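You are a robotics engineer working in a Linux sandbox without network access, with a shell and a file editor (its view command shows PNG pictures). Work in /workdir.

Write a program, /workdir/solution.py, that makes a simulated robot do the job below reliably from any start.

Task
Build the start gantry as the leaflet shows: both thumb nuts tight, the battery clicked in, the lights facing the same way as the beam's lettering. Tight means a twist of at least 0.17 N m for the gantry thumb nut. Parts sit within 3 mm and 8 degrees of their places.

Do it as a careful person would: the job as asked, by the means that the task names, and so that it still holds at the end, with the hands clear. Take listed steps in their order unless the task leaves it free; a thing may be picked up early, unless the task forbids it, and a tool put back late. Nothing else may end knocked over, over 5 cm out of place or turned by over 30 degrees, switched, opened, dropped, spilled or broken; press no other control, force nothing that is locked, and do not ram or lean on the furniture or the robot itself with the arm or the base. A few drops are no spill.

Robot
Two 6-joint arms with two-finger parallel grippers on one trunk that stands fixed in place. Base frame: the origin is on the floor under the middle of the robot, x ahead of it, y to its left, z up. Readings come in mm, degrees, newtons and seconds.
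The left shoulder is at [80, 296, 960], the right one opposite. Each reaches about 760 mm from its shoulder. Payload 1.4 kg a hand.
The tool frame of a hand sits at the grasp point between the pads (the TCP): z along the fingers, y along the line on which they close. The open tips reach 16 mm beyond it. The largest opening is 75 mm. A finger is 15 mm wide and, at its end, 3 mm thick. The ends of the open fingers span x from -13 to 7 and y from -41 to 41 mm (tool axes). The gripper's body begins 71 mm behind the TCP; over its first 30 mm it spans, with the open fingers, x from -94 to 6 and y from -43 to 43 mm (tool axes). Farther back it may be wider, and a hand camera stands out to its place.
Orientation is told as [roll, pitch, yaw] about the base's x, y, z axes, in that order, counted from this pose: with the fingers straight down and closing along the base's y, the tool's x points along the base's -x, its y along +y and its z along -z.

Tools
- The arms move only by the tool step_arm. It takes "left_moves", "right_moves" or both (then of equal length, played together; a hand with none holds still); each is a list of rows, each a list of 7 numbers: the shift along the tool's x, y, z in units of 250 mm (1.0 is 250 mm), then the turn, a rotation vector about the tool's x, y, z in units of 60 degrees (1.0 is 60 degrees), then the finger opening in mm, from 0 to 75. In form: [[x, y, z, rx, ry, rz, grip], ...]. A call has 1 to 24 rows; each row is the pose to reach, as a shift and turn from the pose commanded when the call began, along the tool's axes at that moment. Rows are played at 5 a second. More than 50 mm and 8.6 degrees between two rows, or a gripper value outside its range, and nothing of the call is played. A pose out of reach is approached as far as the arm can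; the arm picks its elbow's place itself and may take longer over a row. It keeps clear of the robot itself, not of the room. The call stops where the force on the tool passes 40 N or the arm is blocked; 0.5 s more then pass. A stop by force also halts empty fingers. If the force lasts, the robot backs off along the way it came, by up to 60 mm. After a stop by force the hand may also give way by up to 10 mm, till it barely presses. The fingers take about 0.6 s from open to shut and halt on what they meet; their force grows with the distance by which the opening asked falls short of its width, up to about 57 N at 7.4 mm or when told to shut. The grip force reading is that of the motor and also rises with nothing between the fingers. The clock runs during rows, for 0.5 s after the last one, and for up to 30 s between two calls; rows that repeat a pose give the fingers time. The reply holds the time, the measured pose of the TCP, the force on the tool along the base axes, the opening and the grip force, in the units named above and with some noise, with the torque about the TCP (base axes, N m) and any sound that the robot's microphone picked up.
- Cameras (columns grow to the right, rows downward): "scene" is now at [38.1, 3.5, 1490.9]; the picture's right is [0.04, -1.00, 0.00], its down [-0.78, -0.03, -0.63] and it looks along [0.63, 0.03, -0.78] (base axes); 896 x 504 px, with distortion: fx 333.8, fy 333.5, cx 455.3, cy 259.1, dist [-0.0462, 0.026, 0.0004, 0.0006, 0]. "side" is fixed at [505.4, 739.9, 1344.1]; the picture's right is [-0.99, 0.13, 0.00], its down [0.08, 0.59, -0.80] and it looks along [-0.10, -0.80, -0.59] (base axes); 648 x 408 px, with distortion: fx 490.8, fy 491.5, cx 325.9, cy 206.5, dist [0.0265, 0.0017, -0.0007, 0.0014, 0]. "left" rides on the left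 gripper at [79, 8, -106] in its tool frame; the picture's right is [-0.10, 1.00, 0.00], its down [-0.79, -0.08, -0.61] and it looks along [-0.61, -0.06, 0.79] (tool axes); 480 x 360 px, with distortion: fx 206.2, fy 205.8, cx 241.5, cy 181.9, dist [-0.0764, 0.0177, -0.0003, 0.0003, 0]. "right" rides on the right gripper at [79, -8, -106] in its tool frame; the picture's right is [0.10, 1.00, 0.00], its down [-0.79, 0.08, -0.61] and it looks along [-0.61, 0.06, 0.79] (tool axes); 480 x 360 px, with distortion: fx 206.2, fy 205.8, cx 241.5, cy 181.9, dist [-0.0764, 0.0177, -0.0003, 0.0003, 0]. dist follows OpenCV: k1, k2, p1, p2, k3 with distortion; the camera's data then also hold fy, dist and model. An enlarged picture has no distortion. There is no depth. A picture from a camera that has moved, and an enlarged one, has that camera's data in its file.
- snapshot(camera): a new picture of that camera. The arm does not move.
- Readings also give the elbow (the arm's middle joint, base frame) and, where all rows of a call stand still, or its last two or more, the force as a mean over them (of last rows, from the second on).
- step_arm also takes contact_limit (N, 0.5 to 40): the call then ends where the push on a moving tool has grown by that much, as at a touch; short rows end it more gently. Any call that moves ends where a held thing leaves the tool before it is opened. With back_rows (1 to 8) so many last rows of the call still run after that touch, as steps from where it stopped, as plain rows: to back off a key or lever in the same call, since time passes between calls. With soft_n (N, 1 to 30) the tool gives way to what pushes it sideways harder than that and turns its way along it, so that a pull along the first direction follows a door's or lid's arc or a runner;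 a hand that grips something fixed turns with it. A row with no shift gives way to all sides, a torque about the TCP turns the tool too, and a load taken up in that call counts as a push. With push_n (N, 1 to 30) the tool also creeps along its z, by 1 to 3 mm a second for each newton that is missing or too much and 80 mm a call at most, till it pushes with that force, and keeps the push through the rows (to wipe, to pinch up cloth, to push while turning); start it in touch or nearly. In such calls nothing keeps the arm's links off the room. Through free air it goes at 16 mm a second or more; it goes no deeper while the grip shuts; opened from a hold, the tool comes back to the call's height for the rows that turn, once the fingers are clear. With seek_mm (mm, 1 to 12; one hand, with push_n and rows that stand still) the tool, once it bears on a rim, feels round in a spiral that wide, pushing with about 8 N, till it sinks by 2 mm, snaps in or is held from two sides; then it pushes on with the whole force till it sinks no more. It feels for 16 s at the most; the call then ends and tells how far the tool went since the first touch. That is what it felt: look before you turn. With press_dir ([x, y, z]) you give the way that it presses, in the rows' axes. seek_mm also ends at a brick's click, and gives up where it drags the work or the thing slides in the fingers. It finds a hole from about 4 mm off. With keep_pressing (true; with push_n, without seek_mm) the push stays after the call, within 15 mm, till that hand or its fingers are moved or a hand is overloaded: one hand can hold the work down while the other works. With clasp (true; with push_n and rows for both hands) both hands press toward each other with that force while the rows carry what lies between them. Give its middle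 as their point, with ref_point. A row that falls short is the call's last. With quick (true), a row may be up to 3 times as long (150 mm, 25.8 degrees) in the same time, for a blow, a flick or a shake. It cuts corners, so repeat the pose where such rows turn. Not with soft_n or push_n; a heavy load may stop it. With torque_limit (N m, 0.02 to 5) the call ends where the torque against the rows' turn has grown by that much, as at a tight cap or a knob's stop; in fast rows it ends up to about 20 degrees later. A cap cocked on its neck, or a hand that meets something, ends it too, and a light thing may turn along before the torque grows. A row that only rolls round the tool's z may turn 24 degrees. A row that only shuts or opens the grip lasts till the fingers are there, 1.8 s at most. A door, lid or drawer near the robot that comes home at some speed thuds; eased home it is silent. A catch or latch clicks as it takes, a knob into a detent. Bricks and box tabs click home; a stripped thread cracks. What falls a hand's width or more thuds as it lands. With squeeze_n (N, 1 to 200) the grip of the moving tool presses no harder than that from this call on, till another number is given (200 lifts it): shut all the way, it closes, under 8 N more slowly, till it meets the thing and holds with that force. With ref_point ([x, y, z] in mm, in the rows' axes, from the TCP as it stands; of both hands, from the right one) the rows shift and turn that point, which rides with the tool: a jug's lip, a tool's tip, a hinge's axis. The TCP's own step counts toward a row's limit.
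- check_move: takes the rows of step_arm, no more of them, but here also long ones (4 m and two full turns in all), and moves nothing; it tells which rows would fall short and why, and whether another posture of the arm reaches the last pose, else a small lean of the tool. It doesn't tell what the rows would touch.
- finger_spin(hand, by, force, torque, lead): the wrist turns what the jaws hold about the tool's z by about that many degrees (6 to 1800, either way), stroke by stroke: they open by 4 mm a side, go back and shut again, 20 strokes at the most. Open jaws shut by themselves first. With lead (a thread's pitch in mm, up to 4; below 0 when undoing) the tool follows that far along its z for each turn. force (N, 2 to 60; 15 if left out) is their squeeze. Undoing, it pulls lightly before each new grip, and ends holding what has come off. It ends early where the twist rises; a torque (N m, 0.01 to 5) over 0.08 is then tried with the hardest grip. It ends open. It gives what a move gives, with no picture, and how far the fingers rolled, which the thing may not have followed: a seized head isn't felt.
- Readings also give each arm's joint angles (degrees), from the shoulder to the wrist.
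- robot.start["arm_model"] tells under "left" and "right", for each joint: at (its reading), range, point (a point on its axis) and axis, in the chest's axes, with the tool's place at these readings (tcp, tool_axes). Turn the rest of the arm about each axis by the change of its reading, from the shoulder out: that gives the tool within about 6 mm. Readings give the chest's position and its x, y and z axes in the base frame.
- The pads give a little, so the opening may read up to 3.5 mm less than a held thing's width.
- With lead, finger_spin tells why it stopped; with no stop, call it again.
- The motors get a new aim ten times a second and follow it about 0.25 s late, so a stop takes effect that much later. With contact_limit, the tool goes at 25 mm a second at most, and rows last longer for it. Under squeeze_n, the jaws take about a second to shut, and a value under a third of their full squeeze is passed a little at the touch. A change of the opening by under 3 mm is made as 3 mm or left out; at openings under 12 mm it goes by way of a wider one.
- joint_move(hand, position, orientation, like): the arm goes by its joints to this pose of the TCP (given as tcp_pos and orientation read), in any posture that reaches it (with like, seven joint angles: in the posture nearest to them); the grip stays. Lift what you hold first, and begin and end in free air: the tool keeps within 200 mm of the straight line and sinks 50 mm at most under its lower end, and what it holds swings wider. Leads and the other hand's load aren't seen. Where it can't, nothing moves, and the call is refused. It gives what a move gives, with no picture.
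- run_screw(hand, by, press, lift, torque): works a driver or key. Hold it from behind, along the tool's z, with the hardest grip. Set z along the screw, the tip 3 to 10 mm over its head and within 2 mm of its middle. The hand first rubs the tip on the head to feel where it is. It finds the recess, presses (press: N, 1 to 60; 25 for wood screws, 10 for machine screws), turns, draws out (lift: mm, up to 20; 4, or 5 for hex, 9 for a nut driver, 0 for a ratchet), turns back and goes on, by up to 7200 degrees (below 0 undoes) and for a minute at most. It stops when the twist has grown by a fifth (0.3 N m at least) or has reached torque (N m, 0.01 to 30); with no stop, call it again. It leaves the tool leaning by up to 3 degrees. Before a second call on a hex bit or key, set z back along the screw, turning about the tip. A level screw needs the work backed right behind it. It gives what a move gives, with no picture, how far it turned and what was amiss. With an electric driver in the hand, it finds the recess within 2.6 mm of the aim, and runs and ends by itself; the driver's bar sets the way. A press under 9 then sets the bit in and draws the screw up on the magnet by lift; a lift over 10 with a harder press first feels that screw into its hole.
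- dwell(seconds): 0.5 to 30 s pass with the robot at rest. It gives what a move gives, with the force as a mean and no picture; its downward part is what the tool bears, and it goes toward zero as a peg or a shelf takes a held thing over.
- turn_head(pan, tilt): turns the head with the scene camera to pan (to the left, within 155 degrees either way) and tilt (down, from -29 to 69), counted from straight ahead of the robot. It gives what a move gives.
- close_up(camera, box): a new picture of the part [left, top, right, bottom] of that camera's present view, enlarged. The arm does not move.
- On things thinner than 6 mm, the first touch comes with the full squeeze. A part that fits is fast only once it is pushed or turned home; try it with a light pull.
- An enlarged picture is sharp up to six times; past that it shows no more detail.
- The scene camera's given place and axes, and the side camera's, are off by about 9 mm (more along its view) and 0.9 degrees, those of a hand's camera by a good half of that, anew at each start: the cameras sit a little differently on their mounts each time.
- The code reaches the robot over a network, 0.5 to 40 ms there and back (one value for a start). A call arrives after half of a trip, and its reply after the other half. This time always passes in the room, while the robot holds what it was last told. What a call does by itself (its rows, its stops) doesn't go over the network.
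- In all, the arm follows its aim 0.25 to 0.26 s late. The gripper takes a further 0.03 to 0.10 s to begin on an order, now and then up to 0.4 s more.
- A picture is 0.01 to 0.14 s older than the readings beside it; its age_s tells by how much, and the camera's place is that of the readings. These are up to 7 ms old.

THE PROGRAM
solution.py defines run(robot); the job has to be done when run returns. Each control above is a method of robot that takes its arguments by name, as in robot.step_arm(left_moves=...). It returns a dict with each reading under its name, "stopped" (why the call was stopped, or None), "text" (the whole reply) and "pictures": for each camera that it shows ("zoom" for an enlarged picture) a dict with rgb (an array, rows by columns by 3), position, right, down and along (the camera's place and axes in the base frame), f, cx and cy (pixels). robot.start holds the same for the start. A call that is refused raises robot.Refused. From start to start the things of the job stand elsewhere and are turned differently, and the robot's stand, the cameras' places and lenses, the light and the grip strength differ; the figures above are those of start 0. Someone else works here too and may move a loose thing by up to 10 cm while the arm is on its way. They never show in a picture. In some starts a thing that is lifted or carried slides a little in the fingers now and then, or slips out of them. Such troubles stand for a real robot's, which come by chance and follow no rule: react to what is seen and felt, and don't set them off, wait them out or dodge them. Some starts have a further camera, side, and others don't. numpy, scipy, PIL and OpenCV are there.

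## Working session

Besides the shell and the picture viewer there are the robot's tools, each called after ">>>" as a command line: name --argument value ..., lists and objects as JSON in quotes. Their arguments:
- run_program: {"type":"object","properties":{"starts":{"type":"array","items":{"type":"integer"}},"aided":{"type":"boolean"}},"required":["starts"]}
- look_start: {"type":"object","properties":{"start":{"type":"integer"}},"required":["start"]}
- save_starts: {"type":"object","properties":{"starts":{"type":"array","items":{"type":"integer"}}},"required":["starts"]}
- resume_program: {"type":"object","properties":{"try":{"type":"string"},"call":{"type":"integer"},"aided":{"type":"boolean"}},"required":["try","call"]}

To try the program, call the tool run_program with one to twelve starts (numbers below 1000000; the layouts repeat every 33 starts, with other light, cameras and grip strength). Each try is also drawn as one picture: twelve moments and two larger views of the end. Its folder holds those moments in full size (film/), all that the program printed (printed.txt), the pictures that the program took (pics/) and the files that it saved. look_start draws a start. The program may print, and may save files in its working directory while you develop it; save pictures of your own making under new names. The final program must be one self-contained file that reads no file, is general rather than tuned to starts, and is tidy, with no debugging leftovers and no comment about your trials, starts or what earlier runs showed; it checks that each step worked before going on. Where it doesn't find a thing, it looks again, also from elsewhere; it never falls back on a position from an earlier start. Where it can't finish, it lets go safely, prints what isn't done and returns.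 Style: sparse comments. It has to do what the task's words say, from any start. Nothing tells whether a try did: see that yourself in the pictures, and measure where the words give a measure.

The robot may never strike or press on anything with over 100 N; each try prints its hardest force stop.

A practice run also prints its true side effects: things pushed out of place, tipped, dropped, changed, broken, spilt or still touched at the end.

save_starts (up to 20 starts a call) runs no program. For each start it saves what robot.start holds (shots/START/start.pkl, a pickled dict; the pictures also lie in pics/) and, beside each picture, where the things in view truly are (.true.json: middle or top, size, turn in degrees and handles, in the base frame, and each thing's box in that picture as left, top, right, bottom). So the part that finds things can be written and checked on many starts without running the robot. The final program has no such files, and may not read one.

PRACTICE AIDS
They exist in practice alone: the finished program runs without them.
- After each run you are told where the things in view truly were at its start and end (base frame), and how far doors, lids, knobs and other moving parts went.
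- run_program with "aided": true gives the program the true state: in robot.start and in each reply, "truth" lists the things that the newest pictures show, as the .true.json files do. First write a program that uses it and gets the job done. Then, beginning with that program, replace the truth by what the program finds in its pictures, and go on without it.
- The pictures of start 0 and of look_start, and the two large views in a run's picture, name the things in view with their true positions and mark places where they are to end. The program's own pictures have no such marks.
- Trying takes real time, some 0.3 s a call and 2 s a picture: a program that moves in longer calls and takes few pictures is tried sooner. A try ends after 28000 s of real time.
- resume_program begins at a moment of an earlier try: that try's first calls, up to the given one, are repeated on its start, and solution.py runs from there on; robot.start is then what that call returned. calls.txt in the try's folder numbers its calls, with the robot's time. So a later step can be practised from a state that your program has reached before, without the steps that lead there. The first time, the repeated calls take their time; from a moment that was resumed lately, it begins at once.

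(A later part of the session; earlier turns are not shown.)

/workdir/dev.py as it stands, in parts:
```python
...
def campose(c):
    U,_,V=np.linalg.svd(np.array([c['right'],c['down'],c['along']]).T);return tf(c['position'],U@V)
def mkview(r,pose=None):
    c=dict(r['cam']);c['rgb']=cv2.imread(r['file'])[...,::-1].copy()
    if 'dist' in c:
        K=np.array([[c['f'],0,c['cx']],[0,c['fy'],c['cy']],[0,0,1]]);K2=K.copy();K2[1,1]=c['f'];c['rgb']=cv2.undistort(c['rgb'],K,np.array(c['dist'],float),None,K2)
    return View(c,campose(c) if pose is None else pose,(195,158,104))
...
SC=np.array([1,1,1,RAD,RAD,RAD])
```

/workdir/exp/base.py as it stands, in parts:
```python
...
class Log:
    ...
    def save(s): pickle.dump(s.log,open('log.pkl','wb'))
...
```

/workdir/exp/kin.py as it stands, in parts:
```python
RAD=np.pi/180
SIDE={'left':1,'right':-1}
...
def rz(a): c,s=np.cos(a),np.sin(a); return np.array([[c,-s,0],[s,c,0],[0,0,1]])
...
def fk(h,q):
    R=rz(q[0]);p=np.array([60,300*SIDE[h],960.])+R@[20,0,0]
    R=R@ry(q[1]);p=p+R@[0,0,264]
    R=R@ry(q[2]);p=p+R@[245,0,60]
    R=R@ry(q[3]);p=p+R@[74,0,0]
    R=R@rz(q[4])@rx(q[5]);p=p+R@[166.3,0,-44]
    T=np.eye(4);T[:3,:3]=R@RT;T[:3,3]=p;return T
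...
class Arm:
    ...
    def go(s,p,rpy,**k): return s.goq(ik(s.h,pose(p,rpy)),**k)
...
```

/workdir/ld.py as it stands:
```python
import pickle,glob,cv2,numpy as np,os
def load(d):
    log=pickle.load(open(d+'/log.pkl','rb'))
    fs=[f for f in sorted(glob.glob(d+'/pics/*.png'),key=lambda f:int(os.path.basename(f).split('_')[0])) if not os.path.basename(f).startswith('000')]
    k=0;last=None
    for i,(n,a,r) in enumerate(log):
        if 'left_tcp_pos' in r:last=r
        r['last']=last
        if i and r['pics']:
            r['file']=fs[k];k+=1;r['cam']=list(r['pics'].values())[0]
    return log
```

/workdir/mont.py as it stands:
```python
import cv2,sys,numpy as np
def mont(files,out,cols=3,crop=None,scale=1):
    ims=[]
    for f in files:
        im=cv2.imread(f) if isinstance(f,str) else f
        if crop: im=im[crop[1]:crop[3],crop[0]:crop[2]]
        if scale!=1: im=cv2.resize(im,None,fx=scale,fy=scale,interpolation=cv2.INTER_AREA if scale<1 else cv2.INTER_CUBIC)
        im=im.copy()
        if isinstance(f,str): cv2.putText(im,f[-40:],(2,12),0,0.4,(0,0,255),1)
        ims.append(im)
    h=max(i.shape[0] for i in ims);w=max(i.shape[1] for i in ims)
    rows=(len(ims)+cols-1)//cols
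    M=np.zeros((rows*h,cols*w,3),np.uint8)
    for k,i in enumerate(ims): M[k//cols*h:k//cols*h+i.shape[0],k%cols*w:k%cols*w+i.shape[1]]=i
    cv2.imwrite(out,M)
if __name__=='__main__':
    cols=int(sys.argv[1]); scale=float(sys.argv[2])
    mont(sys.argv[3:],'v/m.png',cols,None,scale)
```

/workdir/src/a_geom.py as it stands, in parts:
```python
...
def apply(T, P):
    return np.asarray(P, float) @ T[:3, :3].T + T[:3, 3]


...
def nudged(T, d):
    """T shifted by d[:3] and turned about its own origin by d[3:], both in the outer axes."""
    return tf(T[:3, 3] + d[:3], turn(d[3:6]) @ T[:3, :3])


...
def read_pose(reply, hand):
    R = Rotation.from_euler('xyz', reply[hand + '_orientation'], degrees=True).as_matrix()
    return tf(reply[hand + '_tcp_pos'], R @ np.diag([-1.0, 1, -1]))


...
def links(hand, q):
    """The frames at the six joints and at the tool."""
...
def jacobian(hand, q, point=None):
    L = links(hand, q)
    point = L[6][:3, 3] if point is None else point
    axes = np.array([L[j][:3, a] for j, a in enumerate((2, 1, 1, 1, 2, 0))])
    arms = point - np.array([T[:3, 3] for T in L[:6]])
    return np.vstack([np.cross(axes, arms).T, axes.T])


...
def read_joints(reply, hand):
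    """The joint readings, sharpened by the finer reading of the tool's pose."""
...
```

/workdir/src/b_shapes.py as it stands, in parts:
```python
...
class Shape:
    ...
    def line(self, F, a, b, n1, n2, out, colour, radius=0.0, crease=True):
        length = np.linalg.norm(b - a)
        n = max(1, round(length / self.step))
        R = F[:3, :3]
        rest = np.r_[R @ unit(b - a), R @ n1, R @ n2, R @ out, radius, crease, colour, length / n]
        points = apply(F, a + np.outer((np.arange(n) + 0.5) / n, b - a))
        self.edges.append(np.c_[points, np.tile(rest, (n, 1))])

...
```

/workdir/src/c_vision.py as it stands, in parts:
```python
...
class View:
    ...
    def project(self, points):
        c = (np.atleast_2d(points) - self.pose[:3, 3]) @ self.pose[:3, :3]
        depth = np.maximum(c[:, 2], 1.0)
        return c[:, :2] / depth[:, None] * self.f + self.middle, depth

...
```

View /workdir/v/m.png

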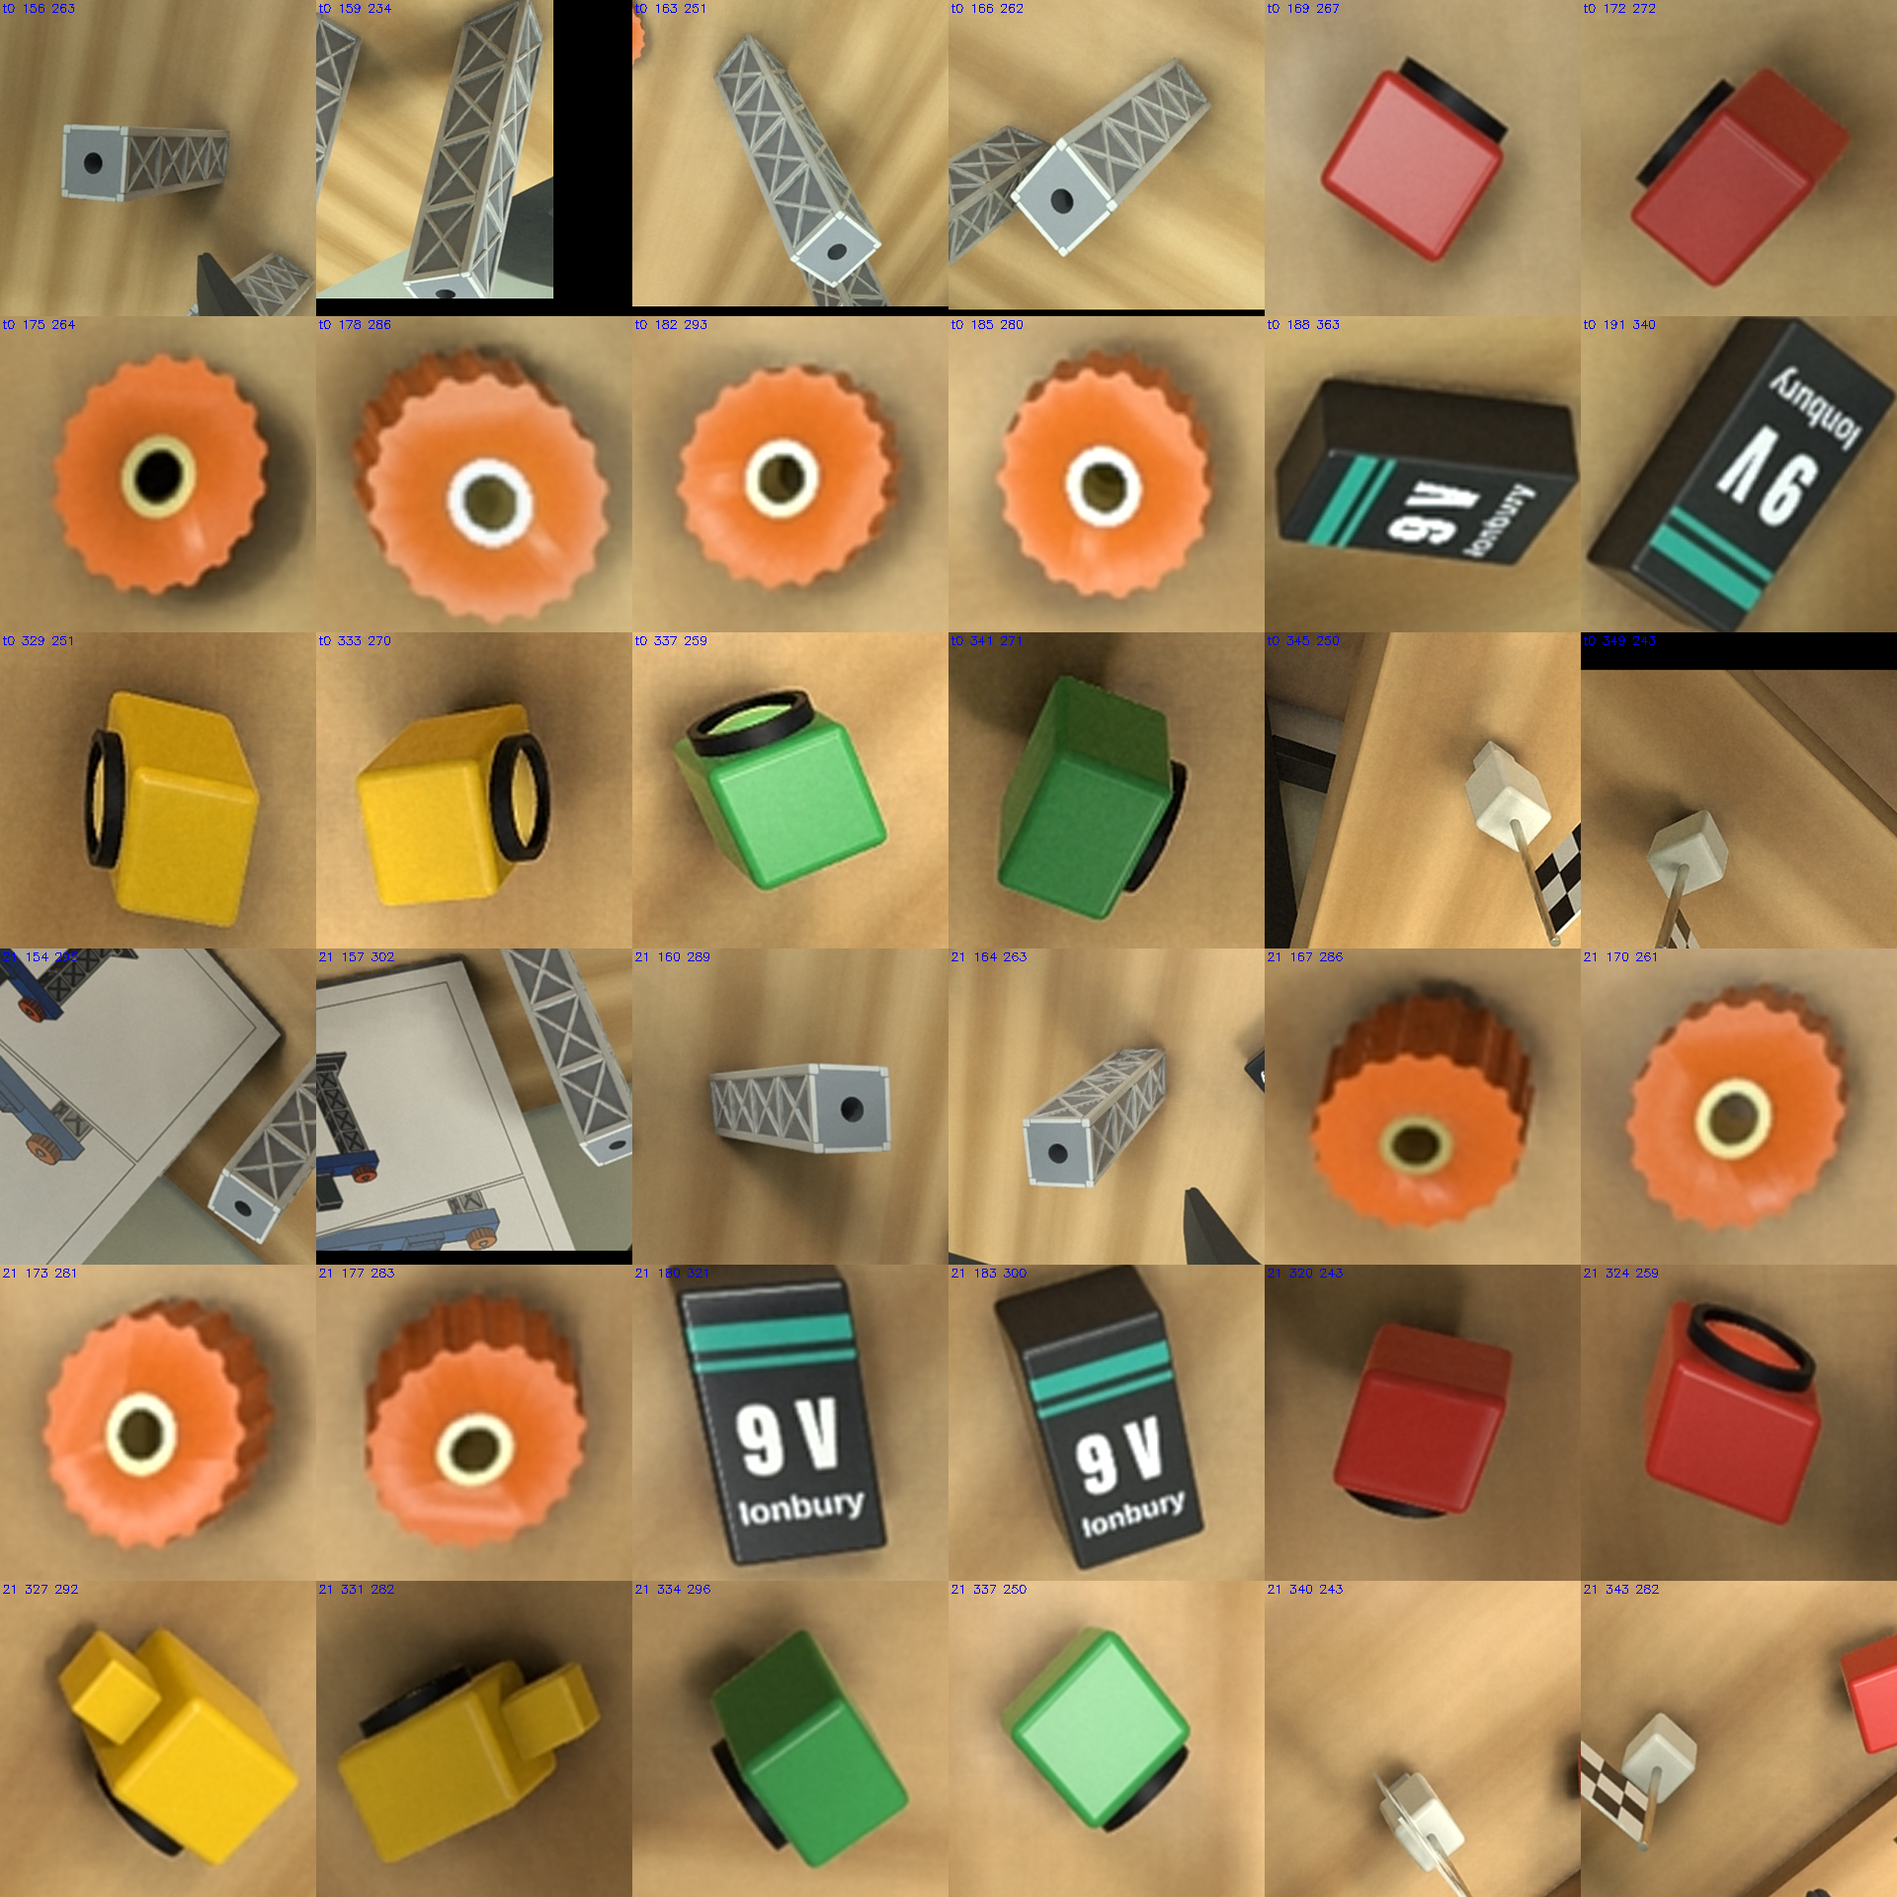

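```bash
cd /workdir; cat > t9.py <<'E'
from dev import *
from scipy.optimize import least_squares
data=pickle.load(open('v/basefits8.pkl','rb'))
def grav(h,q):
    L=links(h,q);m=[(L[1],(0,0,132),1.4),(L[2],(125,0,50),1.0),(L[3],(60,0,40),.5),(L[4],(30,0,0),.4),(L[5],(75,0,-8),.75)]
    tau=np.zeros(6)
    for i,(T,c,w) in enumerate(m):
        J=jacobian(h,q,apply(T,c));tau[:i+2]+=-J[2,:i+2]*w*9.81e-3
    return tau
for d,(x,y,yaw) in [('runs/008_start0',(612,8,85)),('runs/008_start21',(612,-7,-81))]:
    log=load(d);T0=tf((x,y,740),rz(yaw*RAD))
    for h in SIDE:
        obs=[];play=np.zeros(6);qp=None;PL={}
        for i,(n,k,r) in enumerate(log):
            q=read_joints(r['last'],h)
            if qp is not None: play=np.clip(play+(q-qp)/RAD/.15,-1,1)
            qp=q;PL[i]=play
        for dd,i,T,b,H in data:
            if dd==d and log[i][1]['camera']==h and b>.7:
                r=log[i][2];C=campose(r['cam']);q=read_joints(r['last'],h);M=inv(fk(h,q))@C
                qc=[l[2]['qc'][-1] for l in log[:i] if 'qc' in l[2]][-1]
                obs.append((q,M,inv(C)@T,grav(h,q),qc-q,PL[i],i))
        print(d,h,len(obs),'mount scatter',np.std([gap(o[1],obs[0][1])/SC for o in obs],0), np.median([o[1][:3,3] for o in obs],0))
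        for name,sb,sl,st in [('play',1,0,0),('play+lag',1,1,0),('play+tanh',1,0,1)]:
            def res(p,raw=False):
                out=[]
                Tb=nudged(T0,np.r_[p[24:26],0,0,0,p[26]*RAD])
                for q,M,CT,tau,lag,pl,i in obs:
                    P=fk(h,q+p[:6]*RAD+p[12:18]*tau*RAD+sb*p[18:24]*pl*RAD+sl*p[27:33]*lag+st*p[27:33]*np.tanh(tau/.05)*RAD)@nudged(M,p[6:12]*SC)@CT
                    out.append(gap(P,Tb)/SC)
                if raw: return np.array(out)
                return np.r_[(np.array(out)/[.5,.5,.5,.15,.2,.15]).ravel(),p[:6]/3,p[6:9]/4,p[9:12]/.6,p[12:18]/[1,.3,.3,1,1,1],p[18:24]/.5,p[24:27]/[.3,.3,.3],p[27:33]/.3]
            s=least_squares(res,np.zeros(33),loss='soft_l1');print('  ',name,'med',1.48*np.median(abs(res(s.x,True)),0),'off',s.x[:6],'mount',s.x[6:12],'\n        comp',s.x[12:18],'back',s.x[18:24],'x',s.x[27:33])
E
python3 t9.py; python3 - <<'E'
import pickle
st=pickle.load(open('/workdir/shots/0/start.pkl','rb'))
print(st['arm_model']['left'])
print({k:v for k,v in st['pictures']['left'].items() if k!='rgb'})
from ld import load
log=load('/workdir/runs/008_start0');print(log[7][1],log[7][2]['cam']);print(log[6][2]['cam']);print(log[19][2]['text']);print(log[19][2].keys())
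E
```

```text
runs/008_start0 left 31 mount scatter [0.46 0.55 0.27 0.04 0.06 0.04] [  79.06    6.98 -107.27]
   play med [0.47 0.42 0.58 0.14 0.13 0.15] off [ 0.26  0.36 -1.93  0.66  0.04  1.33] mount [  1.03   2.73 -10.04  -0.33   0.4   -0.06] 
        comp [0.   0.03 0.29 0.05 0.46 0.24] back [-0.15 -0.11 -0.02 -0.02 -0.07 -0.14] x [0. 0. 0. 0. 0. 0.]
   play+lag med [0.41 0.33 0.5  0.11 0.13 0.13] off [ 0.27  0.38 -1.69  0.68  0.04  1.38] mount [ 1.09  2.88 -9.84 -0.32  0.42 -0.07] 
        comp [0.   0.03 0.23 0.11 0.41 0.08] back [-0.12 -0.05  0.05 -0.08 -0.05  0.03] x [-0.12 -0.05 -0.08  0.07 -0.03 -0.21]
   play+tanh med [0.48 0.41 0.63 0.15 0.12 0.12] off [ 0.26  0.35 -1.75  0.6   0.04  1.33] mount [  0.94   2.73 -10.11  -0.33   0.4   -0.06] 
        comp [0.   0.03 0.27 0.07 0.18 0.01] back [-0.15 -0.11 -0.02 -0.02 -0.07 -0.14] x [ 0.    0.   -0.02  0.01  0.07  0.07]
runs/008_start0 right 34 mount scatter [0.31 0.21 0.14 0.04 0.04 0.03] [  79.56   -8.07 -105.89]
   play med [0.4  0.47 0.7  0.13 0.22 0.12] off [ 0.26 -0.04 -0.05 -0.08 -1.01 -0.28] mount [ 4.1   0.52 -5.22  0.53  0.69 -0.03] 
        comp [-0.    0.03  0.01  0.25  0.47  0.49] back [-0.17 -0.06 -0.02 -0.05 -0.11 -0.09] x [0. 0. 0. 0. 0. 0.]
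   play+lag med [0.42 0.44 0.58 0.11 0.22 0.12] off [ 0.26  0.01 -0.1  -0.04 -1.03 -0.26] mount [ 4.04  0.49 -5.23  0.52  0.69 -0.04] 
        comp [-0.    0.02  0.01  0.21  0.46  0.46] back [-0.13  0.03  0.1   0.14 -0.09 -0.05] x [-0.11 -0.07 -0.15 -0.23 -0.03 -0.04]
   play+tanh med [0.3  0.31 0.67 0.1  0.21 0.12] off [ 0.26 -0.06  0.04 -0.1  -1.02 -0.26] mount [ 4.13  0.51 -5.14  0.54  0.69 -0.03] 
        comp [-0.    0.03 -0.    0.27  0.3   0.08] back [-0.17 -0.06 -0.02 -0.05 -0.1  -0.08] x [-0.   -0.    0.   -0.    0.05  0.14]
runs/008_start21 left 31 mount scatter [0.26 0.5  0.2  0.03 0.05 0.03] [  78.93    7.72 -106.81]
   play med [0.53 0.57 0.71 0.14 0.23 0.1 ] off [-0.01 -0.71 -1.4  -3.03  0.15 -0.39] mount [ 5.05  2.17 -8.23  0.12 -0.   -0.11] 
        comp [ 0.    0.06  0.23 -0.05  0.66  0.23] back [-0.15 -0.03 -0.01 -0.06 -0.09 -0.1 ] x [0. 0. 0. 0. 0. 0.]
   play+lag med [0.59 0.59 0.58 0.14 0.19 0.07] off [-0.03 -0.76 -1.57 -3.02  0.17 -0.33] mount [ 5.3   2.25 -8.32  0.13  0.   -0.12] 
        comp [0.   0.07 0.26 0.02 0.55 0.19] back [-0.08  0.1   0.12 -0.15  0.05 -0.07] x [-0.19 -0.1  -0.12  0.07 -0.13 -0.04]
   play+tanh med [0.43 0.53 0.75 0.11 0.21 0.1 ] off [ 0.01 -0.65 -1.09 -3.04  0.15 -0.34] mount [ 4.94  2.23 -8.09  0.15 -0.03 -0.11] 
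        comp [0.   0.06 0.18 0.04 0.12 0.03] back [-0.14 -0.03 -0.01 -0.06 -0.1  -0.1 ] x [ 0.   -0.01 -0.01 -0.01  0.16  0.06]
runs/008_start21 right 35 mount scatter [0.17 0.14 0.11 0.03 0.04 0.03] [  79.52   -7.77 -105.93]
   play med [0.41 0.58 0.7  0.21 0.27 0.14] off [-0.34  0.38 -1.29  0.83  0.4  -1.23] mount [-4.17 -2.79 -2.37 -0.24  0.15  0.08] 
        comp [0.   0.   0.18 0.01 0.18 0.15] back [-0.17 -0.07 -0.02 -0.05 -0.11 -0.14] x [0. 0. 0. 0. 0. 0.]
   play+lag med [0.27 0.58 0.56 0.21 0.25 0.14] off [-0.33  0.41 -0.73  0.69  0.37 -1.22] mount [-4.22 -2.85 -2.59 -0.26  0.15  0.09] 
        comp [-0.    0.    0.09  0.08  0.1   0.32] back [-0.14  0.01  0.03 -0.1  -0.13  0.01] x [-0.08 -0.07 -0.05  0.08  0.01 -0.17]
   play+tanh med [0.42 0.53 0.67 0.21 0.26 0.13] off [-0.33  0.35 -1.16  0.8   0.39 -1.22] mount [-4.15 -2.78 -2.35 -0.24  0.15  0.08] 
        comp [ 0.    0.    0.16  0.03 -0.01  0.05] back [-0.17 -0.07 -0.02 -0.05 -0.11 -0.13] x [-0.    0.   -0.01  0.01  0.04  0.02]
{'at': [10.6, 6.13, 0.0, 102.99, 70.83, 90.06, 10.36], 'range': [[-148.0, 173.0], [-88.0, 118.0], [0.0, 0.0], [2.0, 175.0], [-88.0, 88.0], [2.0, 178.0], [-118.0, 118.0]], 'point': [[60.0, 300.0, -40.9], [79.7, 296.3, 0.0], [79.7, 296.3, 0.0], [107.4, 291.1, 262.5], [354.2, 244.9, 238.9], [393.1, 237.6, 165.0], [354.3, 244.9, 129.6]], 'axis': [[0.0, 0.0, -1.0], [0.184, 0.9829, 0.0], [0.0, 0.0, 0.0], [0.184, 0.9829, 0.0], [0.184, 0.9829, 0.0], [0.9829, -0.184, 0.0008], [-0.001, -0.0009, 1.0]], 'slides': [False, False, False, False, False, False, False], 'tcp': [310.4, 245.3, -1.4], 'tool_axes': [[-1.0, 0.0043, -0.001], [0.0043, 1.0, 0.0009], [0.001, 0.0009, -1.0]]}
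{'position': array([ 230.4,  252.7, 1066.1]), 'right': array([0.1005, 0.9949, 0.0011]), 'down': array([ 0.7856, -0.0801,  0.6135]), 'along': array([ 0.6105, -0.0608, -0.7897]), 'f': 206.2, 'cx': 241.5, 'cy': 181.9, 'fy': 205.8, 'dist': array([-0.0764,  0.0177, -0.0003,  0.0003,  0.    ]), 'model': 'radial', 'age_s': 0.041}
{'camera': 'scene', 'box': [340, 160, 564, 286]} {'position': array([3.3400e+01, 1.0000e-01, 1.4851e+03]), 'right': array([ 8.e-04, -1.e+00,  0.e+00]), 'down': array([-8.198e-01, -6.000e-04, -5.727e-01]), 'along': array([ 5.727e-01,  5.000e-04, -8.198e-01]), 'f': 1323.2, 'cx': 461.6, 'cy': 397.6, 'age_s': 0.022}
{'position': array([3.3400e+01, 1.0000e-01, 1.4851e+03]), 'right': array([ 8.e-04, -1.e+00,  0.e+00]), 'down': array([-8.198e-01, -7.000e-04, -5.727e-01]), 'along': array([ 5.727e-01,  5.000e-04, -8.198e-01]), 'f': 333.8, 'cx': 455.3, 'cy': 259.1, 'fy': 333.5, 'dist': array([-0.0462,  0.026 ,  0.0004,  0.0006,  0.    ]), 'model': 'radial', 'age_s': 0.036}
t: 15.0
left_tcp_pos: [499.7, 77.5, 971.7]
left_orientation: [-33.0, 2.3, 8.6]
left_contact_force: [2.1, -0.4, 1.3]
left_moment: [-0.09, 0.02, 0.06]
left_width: 75.0
left_finger_force: 0.1
left_joint angles: [14.8, 53.0, 0.0, 36.3, 78.1, 59.1, 27.6]
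left_elbow: [283.0, 241.1, 1119.2]
right_tcp_pos: [229.2, -368.4, 995.5]
right_orientation: [0.4, -15.7, -21.8]
right_contact_force: [1.4, -3.0, 1.3]
right_moment: [0.01, -0.03, 0.06]
right_width: 75.0
right_finger_force: 0.1
right_joint angles: [-22.4, -24.5, 0.0, 119.5, 69.3, 89.5, -0.6]
right_elbow: [-22.9, -265.9, 1200.0]
left joints allow a turn about the tool's z of: [150.0, -90.0]
chest position: [-0.1, -0.1, 959.9]
chest axes: [[1.0, 0.0, 0.0], [0.0, 1.0, 0.0], [0.0, 0.0, 1.0]]
head pan, tilt: [0.0, 55.1]
dict_keys(['stopped', 'text', 't', 'left_tcp_pos', 'left_orientation', 'left_contact_force', 'left_moment', 'left_width', 'left_finger_force', 'left_joint angles', 'left_elbow', 'right_tcp_pos', 'right_orientation', 'right_contact_force', 'right_moment', 'right_width', 'right_finger_force', 'right_joint angles', 'right_elbow', "left joints allow a turn about the tool's z of", 'chest position', 'chest axes', 'head pan, tilt', 'truth', 'wall', 'pics', 'qc', 'last'])
```

```bash
cd /workdir; cat > exp/e6.py <<'E'
def run(robot):
    r=Log(robot);A={'left':Arm(r,'left'),'right':Arm(r,'right')}
    rng=np.random.default_rng(1);D=np.array([.35,1.15,.95,.8,.7,.6])*RAD
    def both(seq):
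        k={}
        for h,a in A.items():
            Ci=np.linalg.inv(a.C);rw=[]
            for q in seq[h]:
                T=fk(h,q);E=Ci@T;rw.append([*(E[:3,3]/250),*(Rot.from_matrix(E[:3,:3]).as_rotvec(degrees=True)/60),75])
            a.C=T;k[h+'_moves']=rw
        r.step_arm(**k)
    out=[]
    for p,pit in (((330,200,960),0),((420,170,980),-35)):
        for h,a in A.items(): a.go([p[0],p[1]*SIDE[h],p[2]],[0,pit,-20*SIDE[h]])
        home={h:a.q() for h,a in A.items()}
        both({h:[home[h]] for h in A})
        for it in range(70):
            q0={h:a.q() for h,a in A.items()};amp={};seq={}
            for h in A:
                sg=np.where(abs(home[h]-q0[h])>1.5*RAD,np.sign(home[h]-q0[h]),rng.choice([-1,1],6))
                amp[h]=sg*rng.uniform(.8,3.2,6)*D*(rng.random(6)<(.35 if it%2 else 1))
                seq[h]=[q0[h]+amp[h],q0[h]]
            qc={h:a.qc() for h,a in A.items()}
            both(seq)
            for h,a in A.items(): out.append((h,p,it,q0[h],qc[h],amp[h],a.q(),r.last['t']))
    pickle.dump(out,open('pulse.pkl','wb'));r.save()
E
cat exp/base.py exp/kin.py exp/e6.py > solution.py
```

```text
(no output)
```

>>> run_program --starts '[0,21]'

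```text
start 0: the program crashed; ended at 139 s after 145 calls; force stops 0; side effects: none; picture: runs/009_start0/film.png
truly, at the start (base frame, mm): gantry base middle [612.0, 8.0, 820.0], turned 85.0 degrees; gantry beam middle [378.0, 90.0, 751.0], turned 92.0 degrees; truss tower middle [563.0, 257.0, 800.0], turned -83.0 degrees; truss tower middle [511.0, 310.0, 800.0], turned -111.0 degrees; red start light middle [457.0, 49.0, 760.0], turned -46.0 degrees; yellow start light middle [451.0, -163.0, 760.0], turned -83.0 degrees; green start light middle [507.0, -154.0, 760.0], turned -112.0 degrees; chequered flag middle [367.0, -207.0, 784.0], turned 73.0 degrees; gantry thumb nut middle [450.0, 309.0, 746.0], turned -62.0 degrees; gantry thumb nut middle [458.0, 193.0, 746.0], turned -8.0 degrees; block battery middle [730.0, 232.0, 749.0], turned -46.0 degrees
truly, at the end (base frame, mm): gantry base middle [612.0, 8.0, 820.0], turned 85.0 degrees; gantry beam middle [378.0, 90.0, 751.0], turned 92.0 degrees; truss tower middle [563.0, 257.0, 800.0], turned -83.0 degrees; truss tower middle [511.0, 310.0, 800.0], turned -111.0 degrees; red start light middle [457.0, 49.0, 760.0], turned -46.0 degrees; yellow start light middle [451.0, -163.0, 760.0], turned -83.0 degrees; green start light middle [507.0, -154.0, 760.0], turned -112.0 degrees; chequered flag middle [367.0, -207.0, 784.0], turned 73.0 degrees; gantry thumb nut middle [450.0, 309.0, 746.0], turned -62.0 degrees; gantry thumb nut middle [458.0, 193.0, 746.0], turned -8.0 degrees; block battery middle [730.0, 232.0, 749.0], turned -46.0 degrees; start gantry leaflet middle [755.0, -37.0, 883.0], turned -89.0 degrees
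Traceback (most recent call last):
  File "solution.py", line 118, in run
    both(seq)
    ~~~~^^^^^
  File "solution.py", line 105, in both
    r.step_arm(**k)
    ~~~~~~~~~~^^^^^
  File "solution.py", line 20, in f
    r=getattr(s.r,n)(**k); r['wall']=time.time()-t; s.add(n,k,r); return r
Refused: row 1 steps farther than a row can; nothing moved

start 21: the program crashed; ended at 142 s after 145 calls; force stops 0; side effects: none; picture: runs/009_start21/film.png
truly, at the start (base frame, mm): gantry base middle [612.0, -7.0, 820.0], turned -81.0 degrees; gantry beam middle [417.0, 63.0, 751.0], turned -96.0 degrees; truss tower middle [669.0, 260.0, 800.0], turned -79.0 degrees; truss tower middle [543.0, 310.0, 800.0], turned -78.0 degrees; red start light middle [465.0, -176.0, 760.0], turned 156.0 degrees; yellow start light middle [584.0, -327.0, 752.0], turned 104.0 degrees; green start light middle [491.0, -46.0, 760.0], turned 45.0 degrees; chequered flag middle [416.0, -240.0, 784.0], turned -179.0 degrees; gantry thumb nut middle [506.0, 98.0, 746.0], turned 103.0 degrees; gantry thumb nut middle [389.0, 245.0, 746.0], turned 142.0 degrees; block battery middle [470.0, 298.0, 749.0], turned -127.0 degrees
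truly, at the end (base frame, mm): gantry base middle [612.0, -7.0, 820.0], turned -81.0 degrees; gantry beam middle [417.0, 63.0, 751.0], turned -96.0 degrees; truss tower middle [669.0, 260.0, 800.0], turned -79.0 degrees; truss tower middle [543.0, 310.0, 800.0], turned -78.0 degrees; red start light middle [465.0, -176.0, 760.0], turned 156.0 degrees; yellow start light middle [584.0, -327.0, 752.0], turned 104.0 degrees; green start light middle [491.0, -46.0, 760.0], turned 45.0 degrees; chequered flag middle [416.0, -240.0, 784.0], turned -179.0 degrees; gantry thumb nut middle [506.0, 98.0, 746.0], turned 103.0 degrees; gantry thumb nut middle [389.0, 245.0, 746.0], turned 142.0 degrees; block battery middle [470.0, 298.0, 749.0], turned -127.0 degrees; start gantry leaflet middle [763.0, 19.0, 883.0], turned -91.0 degrees
Traceback (most recent call last):
  File "solution.py", line 118, in run
    both(seq)
    ~~~~^^^^^
  File "solution.py", line 105, in both
    r.step_arm(**k)
    ~~~~~~~~~~^^^^^
  File "solution.py", line 20, in f
    r=getattr(s.r,n)(**k); r['wall']=time.time()-t; s.add(n,k,r); return r
Refused: row 2 steps farther than a row can; nothing moved
```

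```bash
cd /workdir; python3 - <<'E'
s=open('exp/e6.py').read()
s=s.replace("r.step_arm(**k)","r.step_arm(quick=False,**k)").replace("rng.uniform(.8,3.2,6)*D*(rng.random(6)<(.35 if it%2 else 1))","rng.uniform(.8,3.0,6)*D*(rng.random(6)<(.35 if it%2 else 1))\n                while np.linalg.norm(fk(h,q0[h]+amp[h])[:3,3]-fk(h,q0[h])[:3,3])>30 or Rot.from_matrix(fk(h,q0[h]+amp[h])[:3,:3].T@fk(h,q0[h])[:3,:3]).magnitude()>6*RAD: amp[h][rng.integers(1,4)]=0").replace("range(70)","range(60)")
open('exp/e6.py','w').write(s)
E
cat exp/base.py exp/kin.py exp/e6.py > solution.py
```

```text
(no output)
```

>>> run_program --starts '[0,21,12,31]'

```text
start 0: the program ran to its end; ended at 122 s after 126 calls; force stops 0; side effects: none; picture: runs/010_start0/film.png
truly, at the start (base frame, mm): gantry base middle [612.0, 8.0, 820.0], turned 85.0 degrees; gantry beam middle [378.0, 90.0, 751.0], turned 92.0 degrees; truss tower middle [563.0, 257.0, 800.0], turned -83.0 degrees; truss tower middle [511.0, 310.0, 800.0], turned -111.0 degrees; red start light middle [457.0, 49.0, 760.0], turned -46.0 degrees; yellow start light middle [451.0, -163.0, 760.0], turned -83.0 degrees; green start light middle [507.0, -154.0, 760.0], turned -112.0 degrees; chequered flag middle [367.0, -207.0, 784.0], turned 73.0 degrees; gantry thumb nut middle [450.0, 309.0, 746.0], turned -62.0 degrees; gantry thumb nut middle [458.0, 193.0, 746.0], turned -8.0 degrees; block battery middle [730.0, 232.0, 749.0], turned -46.0 degrees
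truly, at the end (base frame, mm): gantry base middle [612.0, 8.0, 820.0], turned 85.0 degrees; gantry beam middle [378.0, 90.0, 751.0], turned 92.0 degrees; truss tower middle [563.0, 257.0, 800.0], turned -83.0 degrees; truss tower middle [511.0, 310.0, 800.0], turned -111.0 degrees; red start light middle [457.0, 49.0, 760.0], turned -46.0 degrees; yellow start light middle [451.0, -163.0, 760.0], turned -83.0 degrees; green start light middle [507.0, -154.0, 760.0], turned -112.0 degrees; chequered flag middle [367.0, -207.0, 784.0], turned 73.0 degrees; gantry thumb nut middle [450.0, 309.0, 746.0], turned -62.0 degrees; gantry thumb nut middle [458.0, 193.0, 746.0], turned -8.0 degrees; block battery middle [730.0, 232.0, 749.0], turned -46.0 degrees; start gantry leaflet middle [755.0, -37.0, 883.0], turned -89.0 degrees

start 21: the program ran to its end; ended at 126 s after 126 calls; force stops 0; side effects: none; picture: runs/010_start21/film.png
truly, at the start (base frame, mm): gantry base middle [612.0, -7.0, 820.0], turned -81.0 degrees; gantry beam middle [417.0, 63.0, 751.0], turned -96.0 degrees; truss tower middle [669.0, 260.0, 800.0], turned -79.0 degrees; truss tower middle [543.0, 310.0, 800.0], turned -78.0 degrees; red start light middle [465.0, -176.0, 760.0], turned 156.0 degrees; yellow start light middle [584.0, -327.0, 752.0], turned 104.0 degrees; green start light middle [491.0, -46.0, 760.0], turned 45.0 degrees; chequered flag middle [416.0, -240.0, 784.0], turned -179.0 degrees; gantry thumb nut middle [506.0, 98.0, 746.0], turned 103.0 degrees; gantry thumb nut middle [389.0, 245.0, 746.0], turned 142.0 degrees; block battery middle [470.0, 298.0, 749.0], turned -127.0 degrees
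truly, at the end (base frame, mm): gantry base middle [612.0, -7.0, 820.0], turned -81.0 degrees; gantry beam middle [417.0, 63.0, 751.0], turned -96.0 degrees; truss tower middle [669.0, 260.0, 800.0], turned -79.0 degrees; truss tower middle [543.0, 310.0, 800.0], turned -78.0 degrees; red start light middle [465.0, -176.0, 760.0], turned 156.0 degrees; yellow start light middle [584.0, -327.0, 752.0], turned 104.0 degrees; green start light middle [491.0, -46.0, 760.0], turned 45.0 degrees; chequered flag middle [416.0, -240.0, 784.0], turned -179.0 degrees; gantry thumb nut middle [506.0, 98.0, 746.0], turned 103.0 degrees; gantry thumb nut middle [389.0, 245.0, 746.0], turned 142.0 degrees; block battery middle [470.0, 298.0, 749.0], turned -127.0 degrees; start gantry leaflet middle [763.0, 19.0, 883.0], turned -91.0 degrees

start 12: the program ran to its end; ended at 123 s after 126 calls; force stops 0; side effects: none; picture: runs/010_start12/film.png
truly, at the start (base frame, mm): gantry base middle [492.0, 30.0, 820.0], turned -85.0 degrees; gantry beam middle [377.0, -29.0, 751.0], turned 90.0 degrees; truss tower middle [490.0, 246.0, 800.0], turned -105.0 degrees; truss tower middle [442.0, 217.0, 800.0], turned -64.0 degrees; red start light middle [433.0, -275.0, 760.0], turned 6.0 degrees; yellow start light middle [452.0, -451.0, 760.0], turned 2.0 degrees; green start light middle [512.0, -233.0, 760.0], turned -93.0 degrees; chequered flag middle [349.0, -281.0, 784.0], turned 163.0 degrees; gantry thumb nut middle [310.0, 351.0, 746.0], turned 122.0 degrees; gantry thumb nut middle [306.0, 163.0, 746.0], turned 65.0 degrees; block battery middle [586.0, 113.0, 749.0], turned -141.0 degrees; start gantry leaflet middle [701.0, -8.0, 883.0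], turned -90.0 degrees
truly, at the end (base frame, mm): gantry base middle [492.0, 30.0, 820.0], turned -85.0 degrees; gantry beam middle [377.0, -29.0, 751.0], turned 90.0 degrees; truss tower middle [490.0, 246.0, 800.0], turned -105.0 degrees; truss tower middle [442.0, 217.0, 800.0], turned -64.0 degrees; red start light middle [433.0, -275.0, 760.0], turned 6.0 degrees; yellow start light middle [452.0, -451.0, 760.0], turned 2.0 degrees; green start light middle [512.0, -233.0, 760.0], turned -93.0 degrees; chequered flag middle [349.0, -281.0, 784.0], turned 163.0 degrees; gantry thumb nut middle [310.0, 351.0, 746.0], turned 122.0 degrees; gantry thumb nut middle [306.0, 163.0, 746.0], turned 65.0 degrees; block battery middle [586.0, 113.0, 749.0], turned -141.0 degrees; start gantry leaflet middle [701.0, -8.0, 883.0], turned -90.0 degrees

start 31: the program ran to its end; ended at 126 s after 126 calls; force stops 0; side effects: none; picture: runs/010_start31/film.png
truly, at the start (base frame, mm): gantry base middle [461.0, 50.0, 820.0], turned -76.0 degrees; gantry beam middle [266.0, 170.0, 751.0], turned -99.0 degrees; truss tower middle [596.0, 299.0, 800.0], turned -107.0 degrees; truss tower middle [543.0, 421.0, 800.0], turned -49.0 degrees; red start light middle [463.0, -259.0, 760.0], turned -52.0 degrees; yellow start light middle [311.0, -99.0, 760.0], turned -14.0 degrees; green start light middle [417.0, -382.0, 751.0], turned 155.0 degrees; chequered flag middle [314.0, -259.0, 749.0], turned -141.0 degrees; gantry thumb nut middle [354.0, 183.0, 746.0], turned 93.0 degrees; gantry thumb nut middle [432.0, 319.0, 746.0], turned -43.0 degrees; block battery middle [586.0, 363.0, 749.0], turned 139.0 degrees; start gantry leaflet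 middle [628.0, 37.0, 883.0], turned -88.0 degrees
truly, at the end (base frame, mm): gantry base middle [461.0, 50.0, 820.0], turned -76.0 degrees; gantry beam middle [266.0, 170.0, 751.0], turned -99.0 degrees; truss tower middle [596.0, 299.0, 800.0], turned -107.0 degrees; truss tower middle [543.0, 421.0, 800.0], turned -49.0 degrees; red start light middle [463.0, -259.0, 760.0], turned -52.0 degrees; yellow start light middle [311.0, -99.0, 760.0], turned -14.0 degrees; green start light middle [417.0, -382.0, 751.0], turned 155.0 degrees; chequered flag middle [314.0, -259.0, 749.0], turned -141.0 degrees; gantry thumb nut middle [354.0, 183.0, 746.0], turned 93.0 degrees; gantry thumb nut middle [432.0, 319.0, 746.0], turned -43.0 degrees; block battery middle [586.0, 363.0, 749.0], turned 139.0 degrees; start gantry leaflet middle [628.0, 37.0, 883.0], turned -88.0 degrees
```

```bash
cd /workdir; cat > t10.py <<'E'
from dev import *
D0=np.array([.35,1.15,.95,.8,.7,.6])
W=np.full((2*330,3*600,3),255,np.uint8)
cols=[(255,0,0),(0,150,0),(0,0,255),(0,0,0),(255,0,255),(0,170,200),(200,170,0),(120,120,120)];k=0
for d in sorted(glob.glob('runs/010_*')):
    P=pickle.load(open(d+'/pulse.pkl','rb'))
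    for h in SIDE:
        for hh,p,it,q0,qc,amp,q1,t in P:
            if hh!=h: continue
            for j in range(6):
                x=amp[j]/RAD/D0[j];y=(q1-q0)[j]/RAD
                cv2.circle(W,(int(j%3*600+300+x*95),int(j//3*330+165-y*110)),2,cols[k],-1)
        k+=1
for j in range(6):
    for g in (-1,-.5,0,.5,1): cv2.line(W,(j%3*600,int(j//3*330+165-g*110)),(j%3*600+590,int(j//3*330+165-g*110)),(200,200,200))
    for g in range(-3,4): cv2.line(W,(j%3*600+300+g*95,j//3*330),(j%3*600+300+g*95,j//3*330+320),(200,200,200))
cv2.imwrite('v/m.png',W)
E
python3 t10.py
```

```text
(no output)
```

View /workdir/v/m.png

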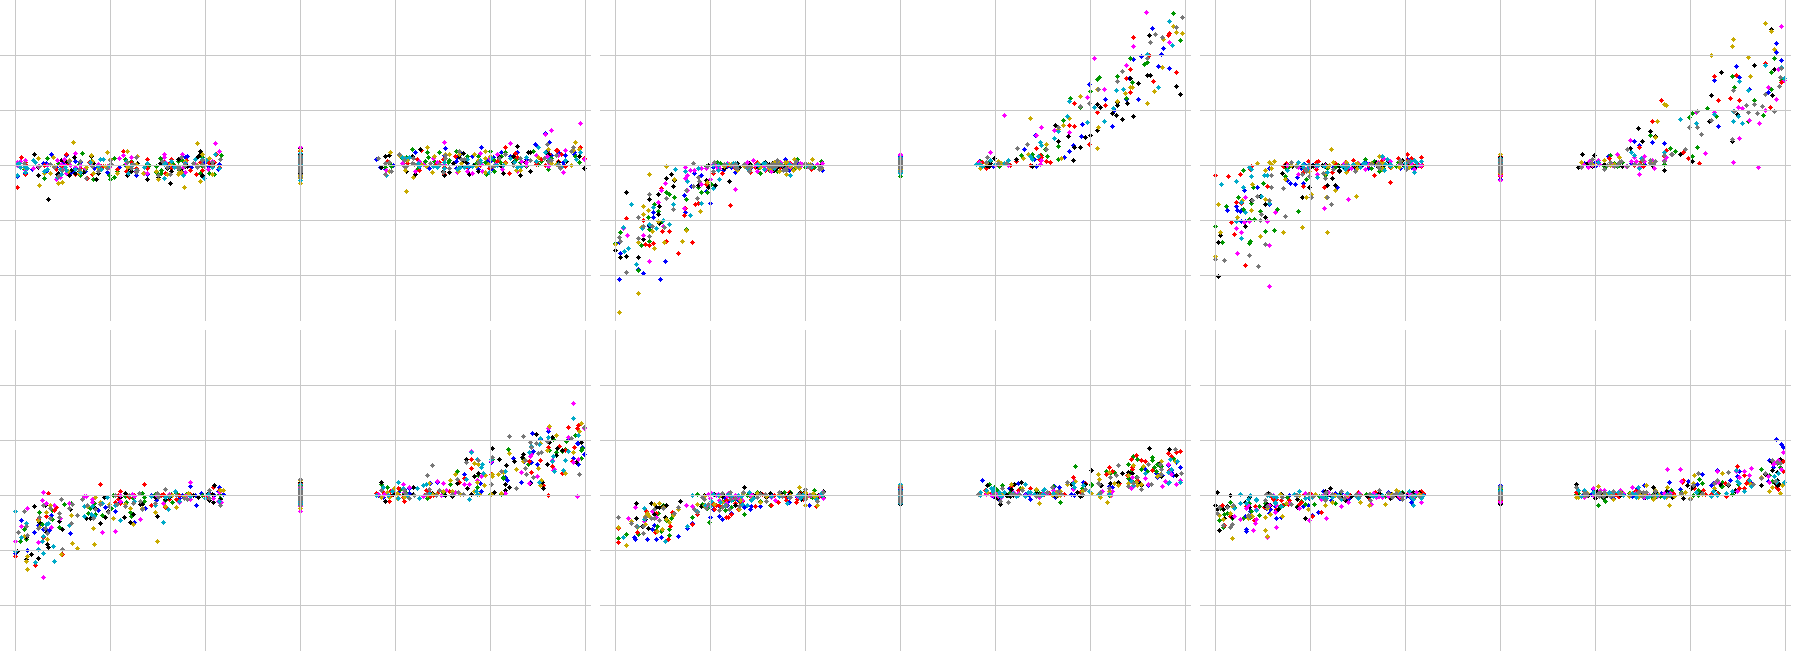

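```bash
cd /workdir
python3 - <<'E'
from dev import *
ims=[]
prof=[(16,-8,3),(0,-22,5.5),(-14,-34,8),(-45,-62,18),(-65,-94,24)]
for d,h,m in [('runs/008_start0','left',[1.03,2.73,-10.04,-.33,.4,-.06]),('runs/008_start0','right',[4.1,.52,-5.22,.53,.69,-.03]),('runs/008_start21','left',[5.05,2.17,-8.23,.12,0,-.11]),('runs/008_start21','right',[-4.17,-2.79,-2.37,-.24,.15,.08])]:
    log=load(d);c=[r for n,k,r in log if r.get('tag')=='wide' and k['camera']==h][5]
    M=nudged(inv(read_pose(c['last'],h))@campose(c['cam']),np.array(m)*SC);v=mkview(c,M)
    im=cv2.resize(np.clip(v.image[...,::-1]**.6*11,0,255).astype(np.uint8),None,fx=3,fy=3,interpolation=cv2.INTER_CUBIC)
    for s in (1,-1):
        for z,x,t in prof:
            uv=(v.project([(6.5,s*37.5,z),(6.5,s*(37.5+t),z),(x,s*(37.5+t),z),(x,s*37.5,z)])[0]+.5)*3-.5
            cv2.polylines(im,[(uv*16).astype(np.int32)],True,(0,0,255),1,cv2.LINE_AA,4)
    ims.append(im[400:,240:1200])
mont(ims,'v/m.png',2)
E
```

```text
(no output)
```

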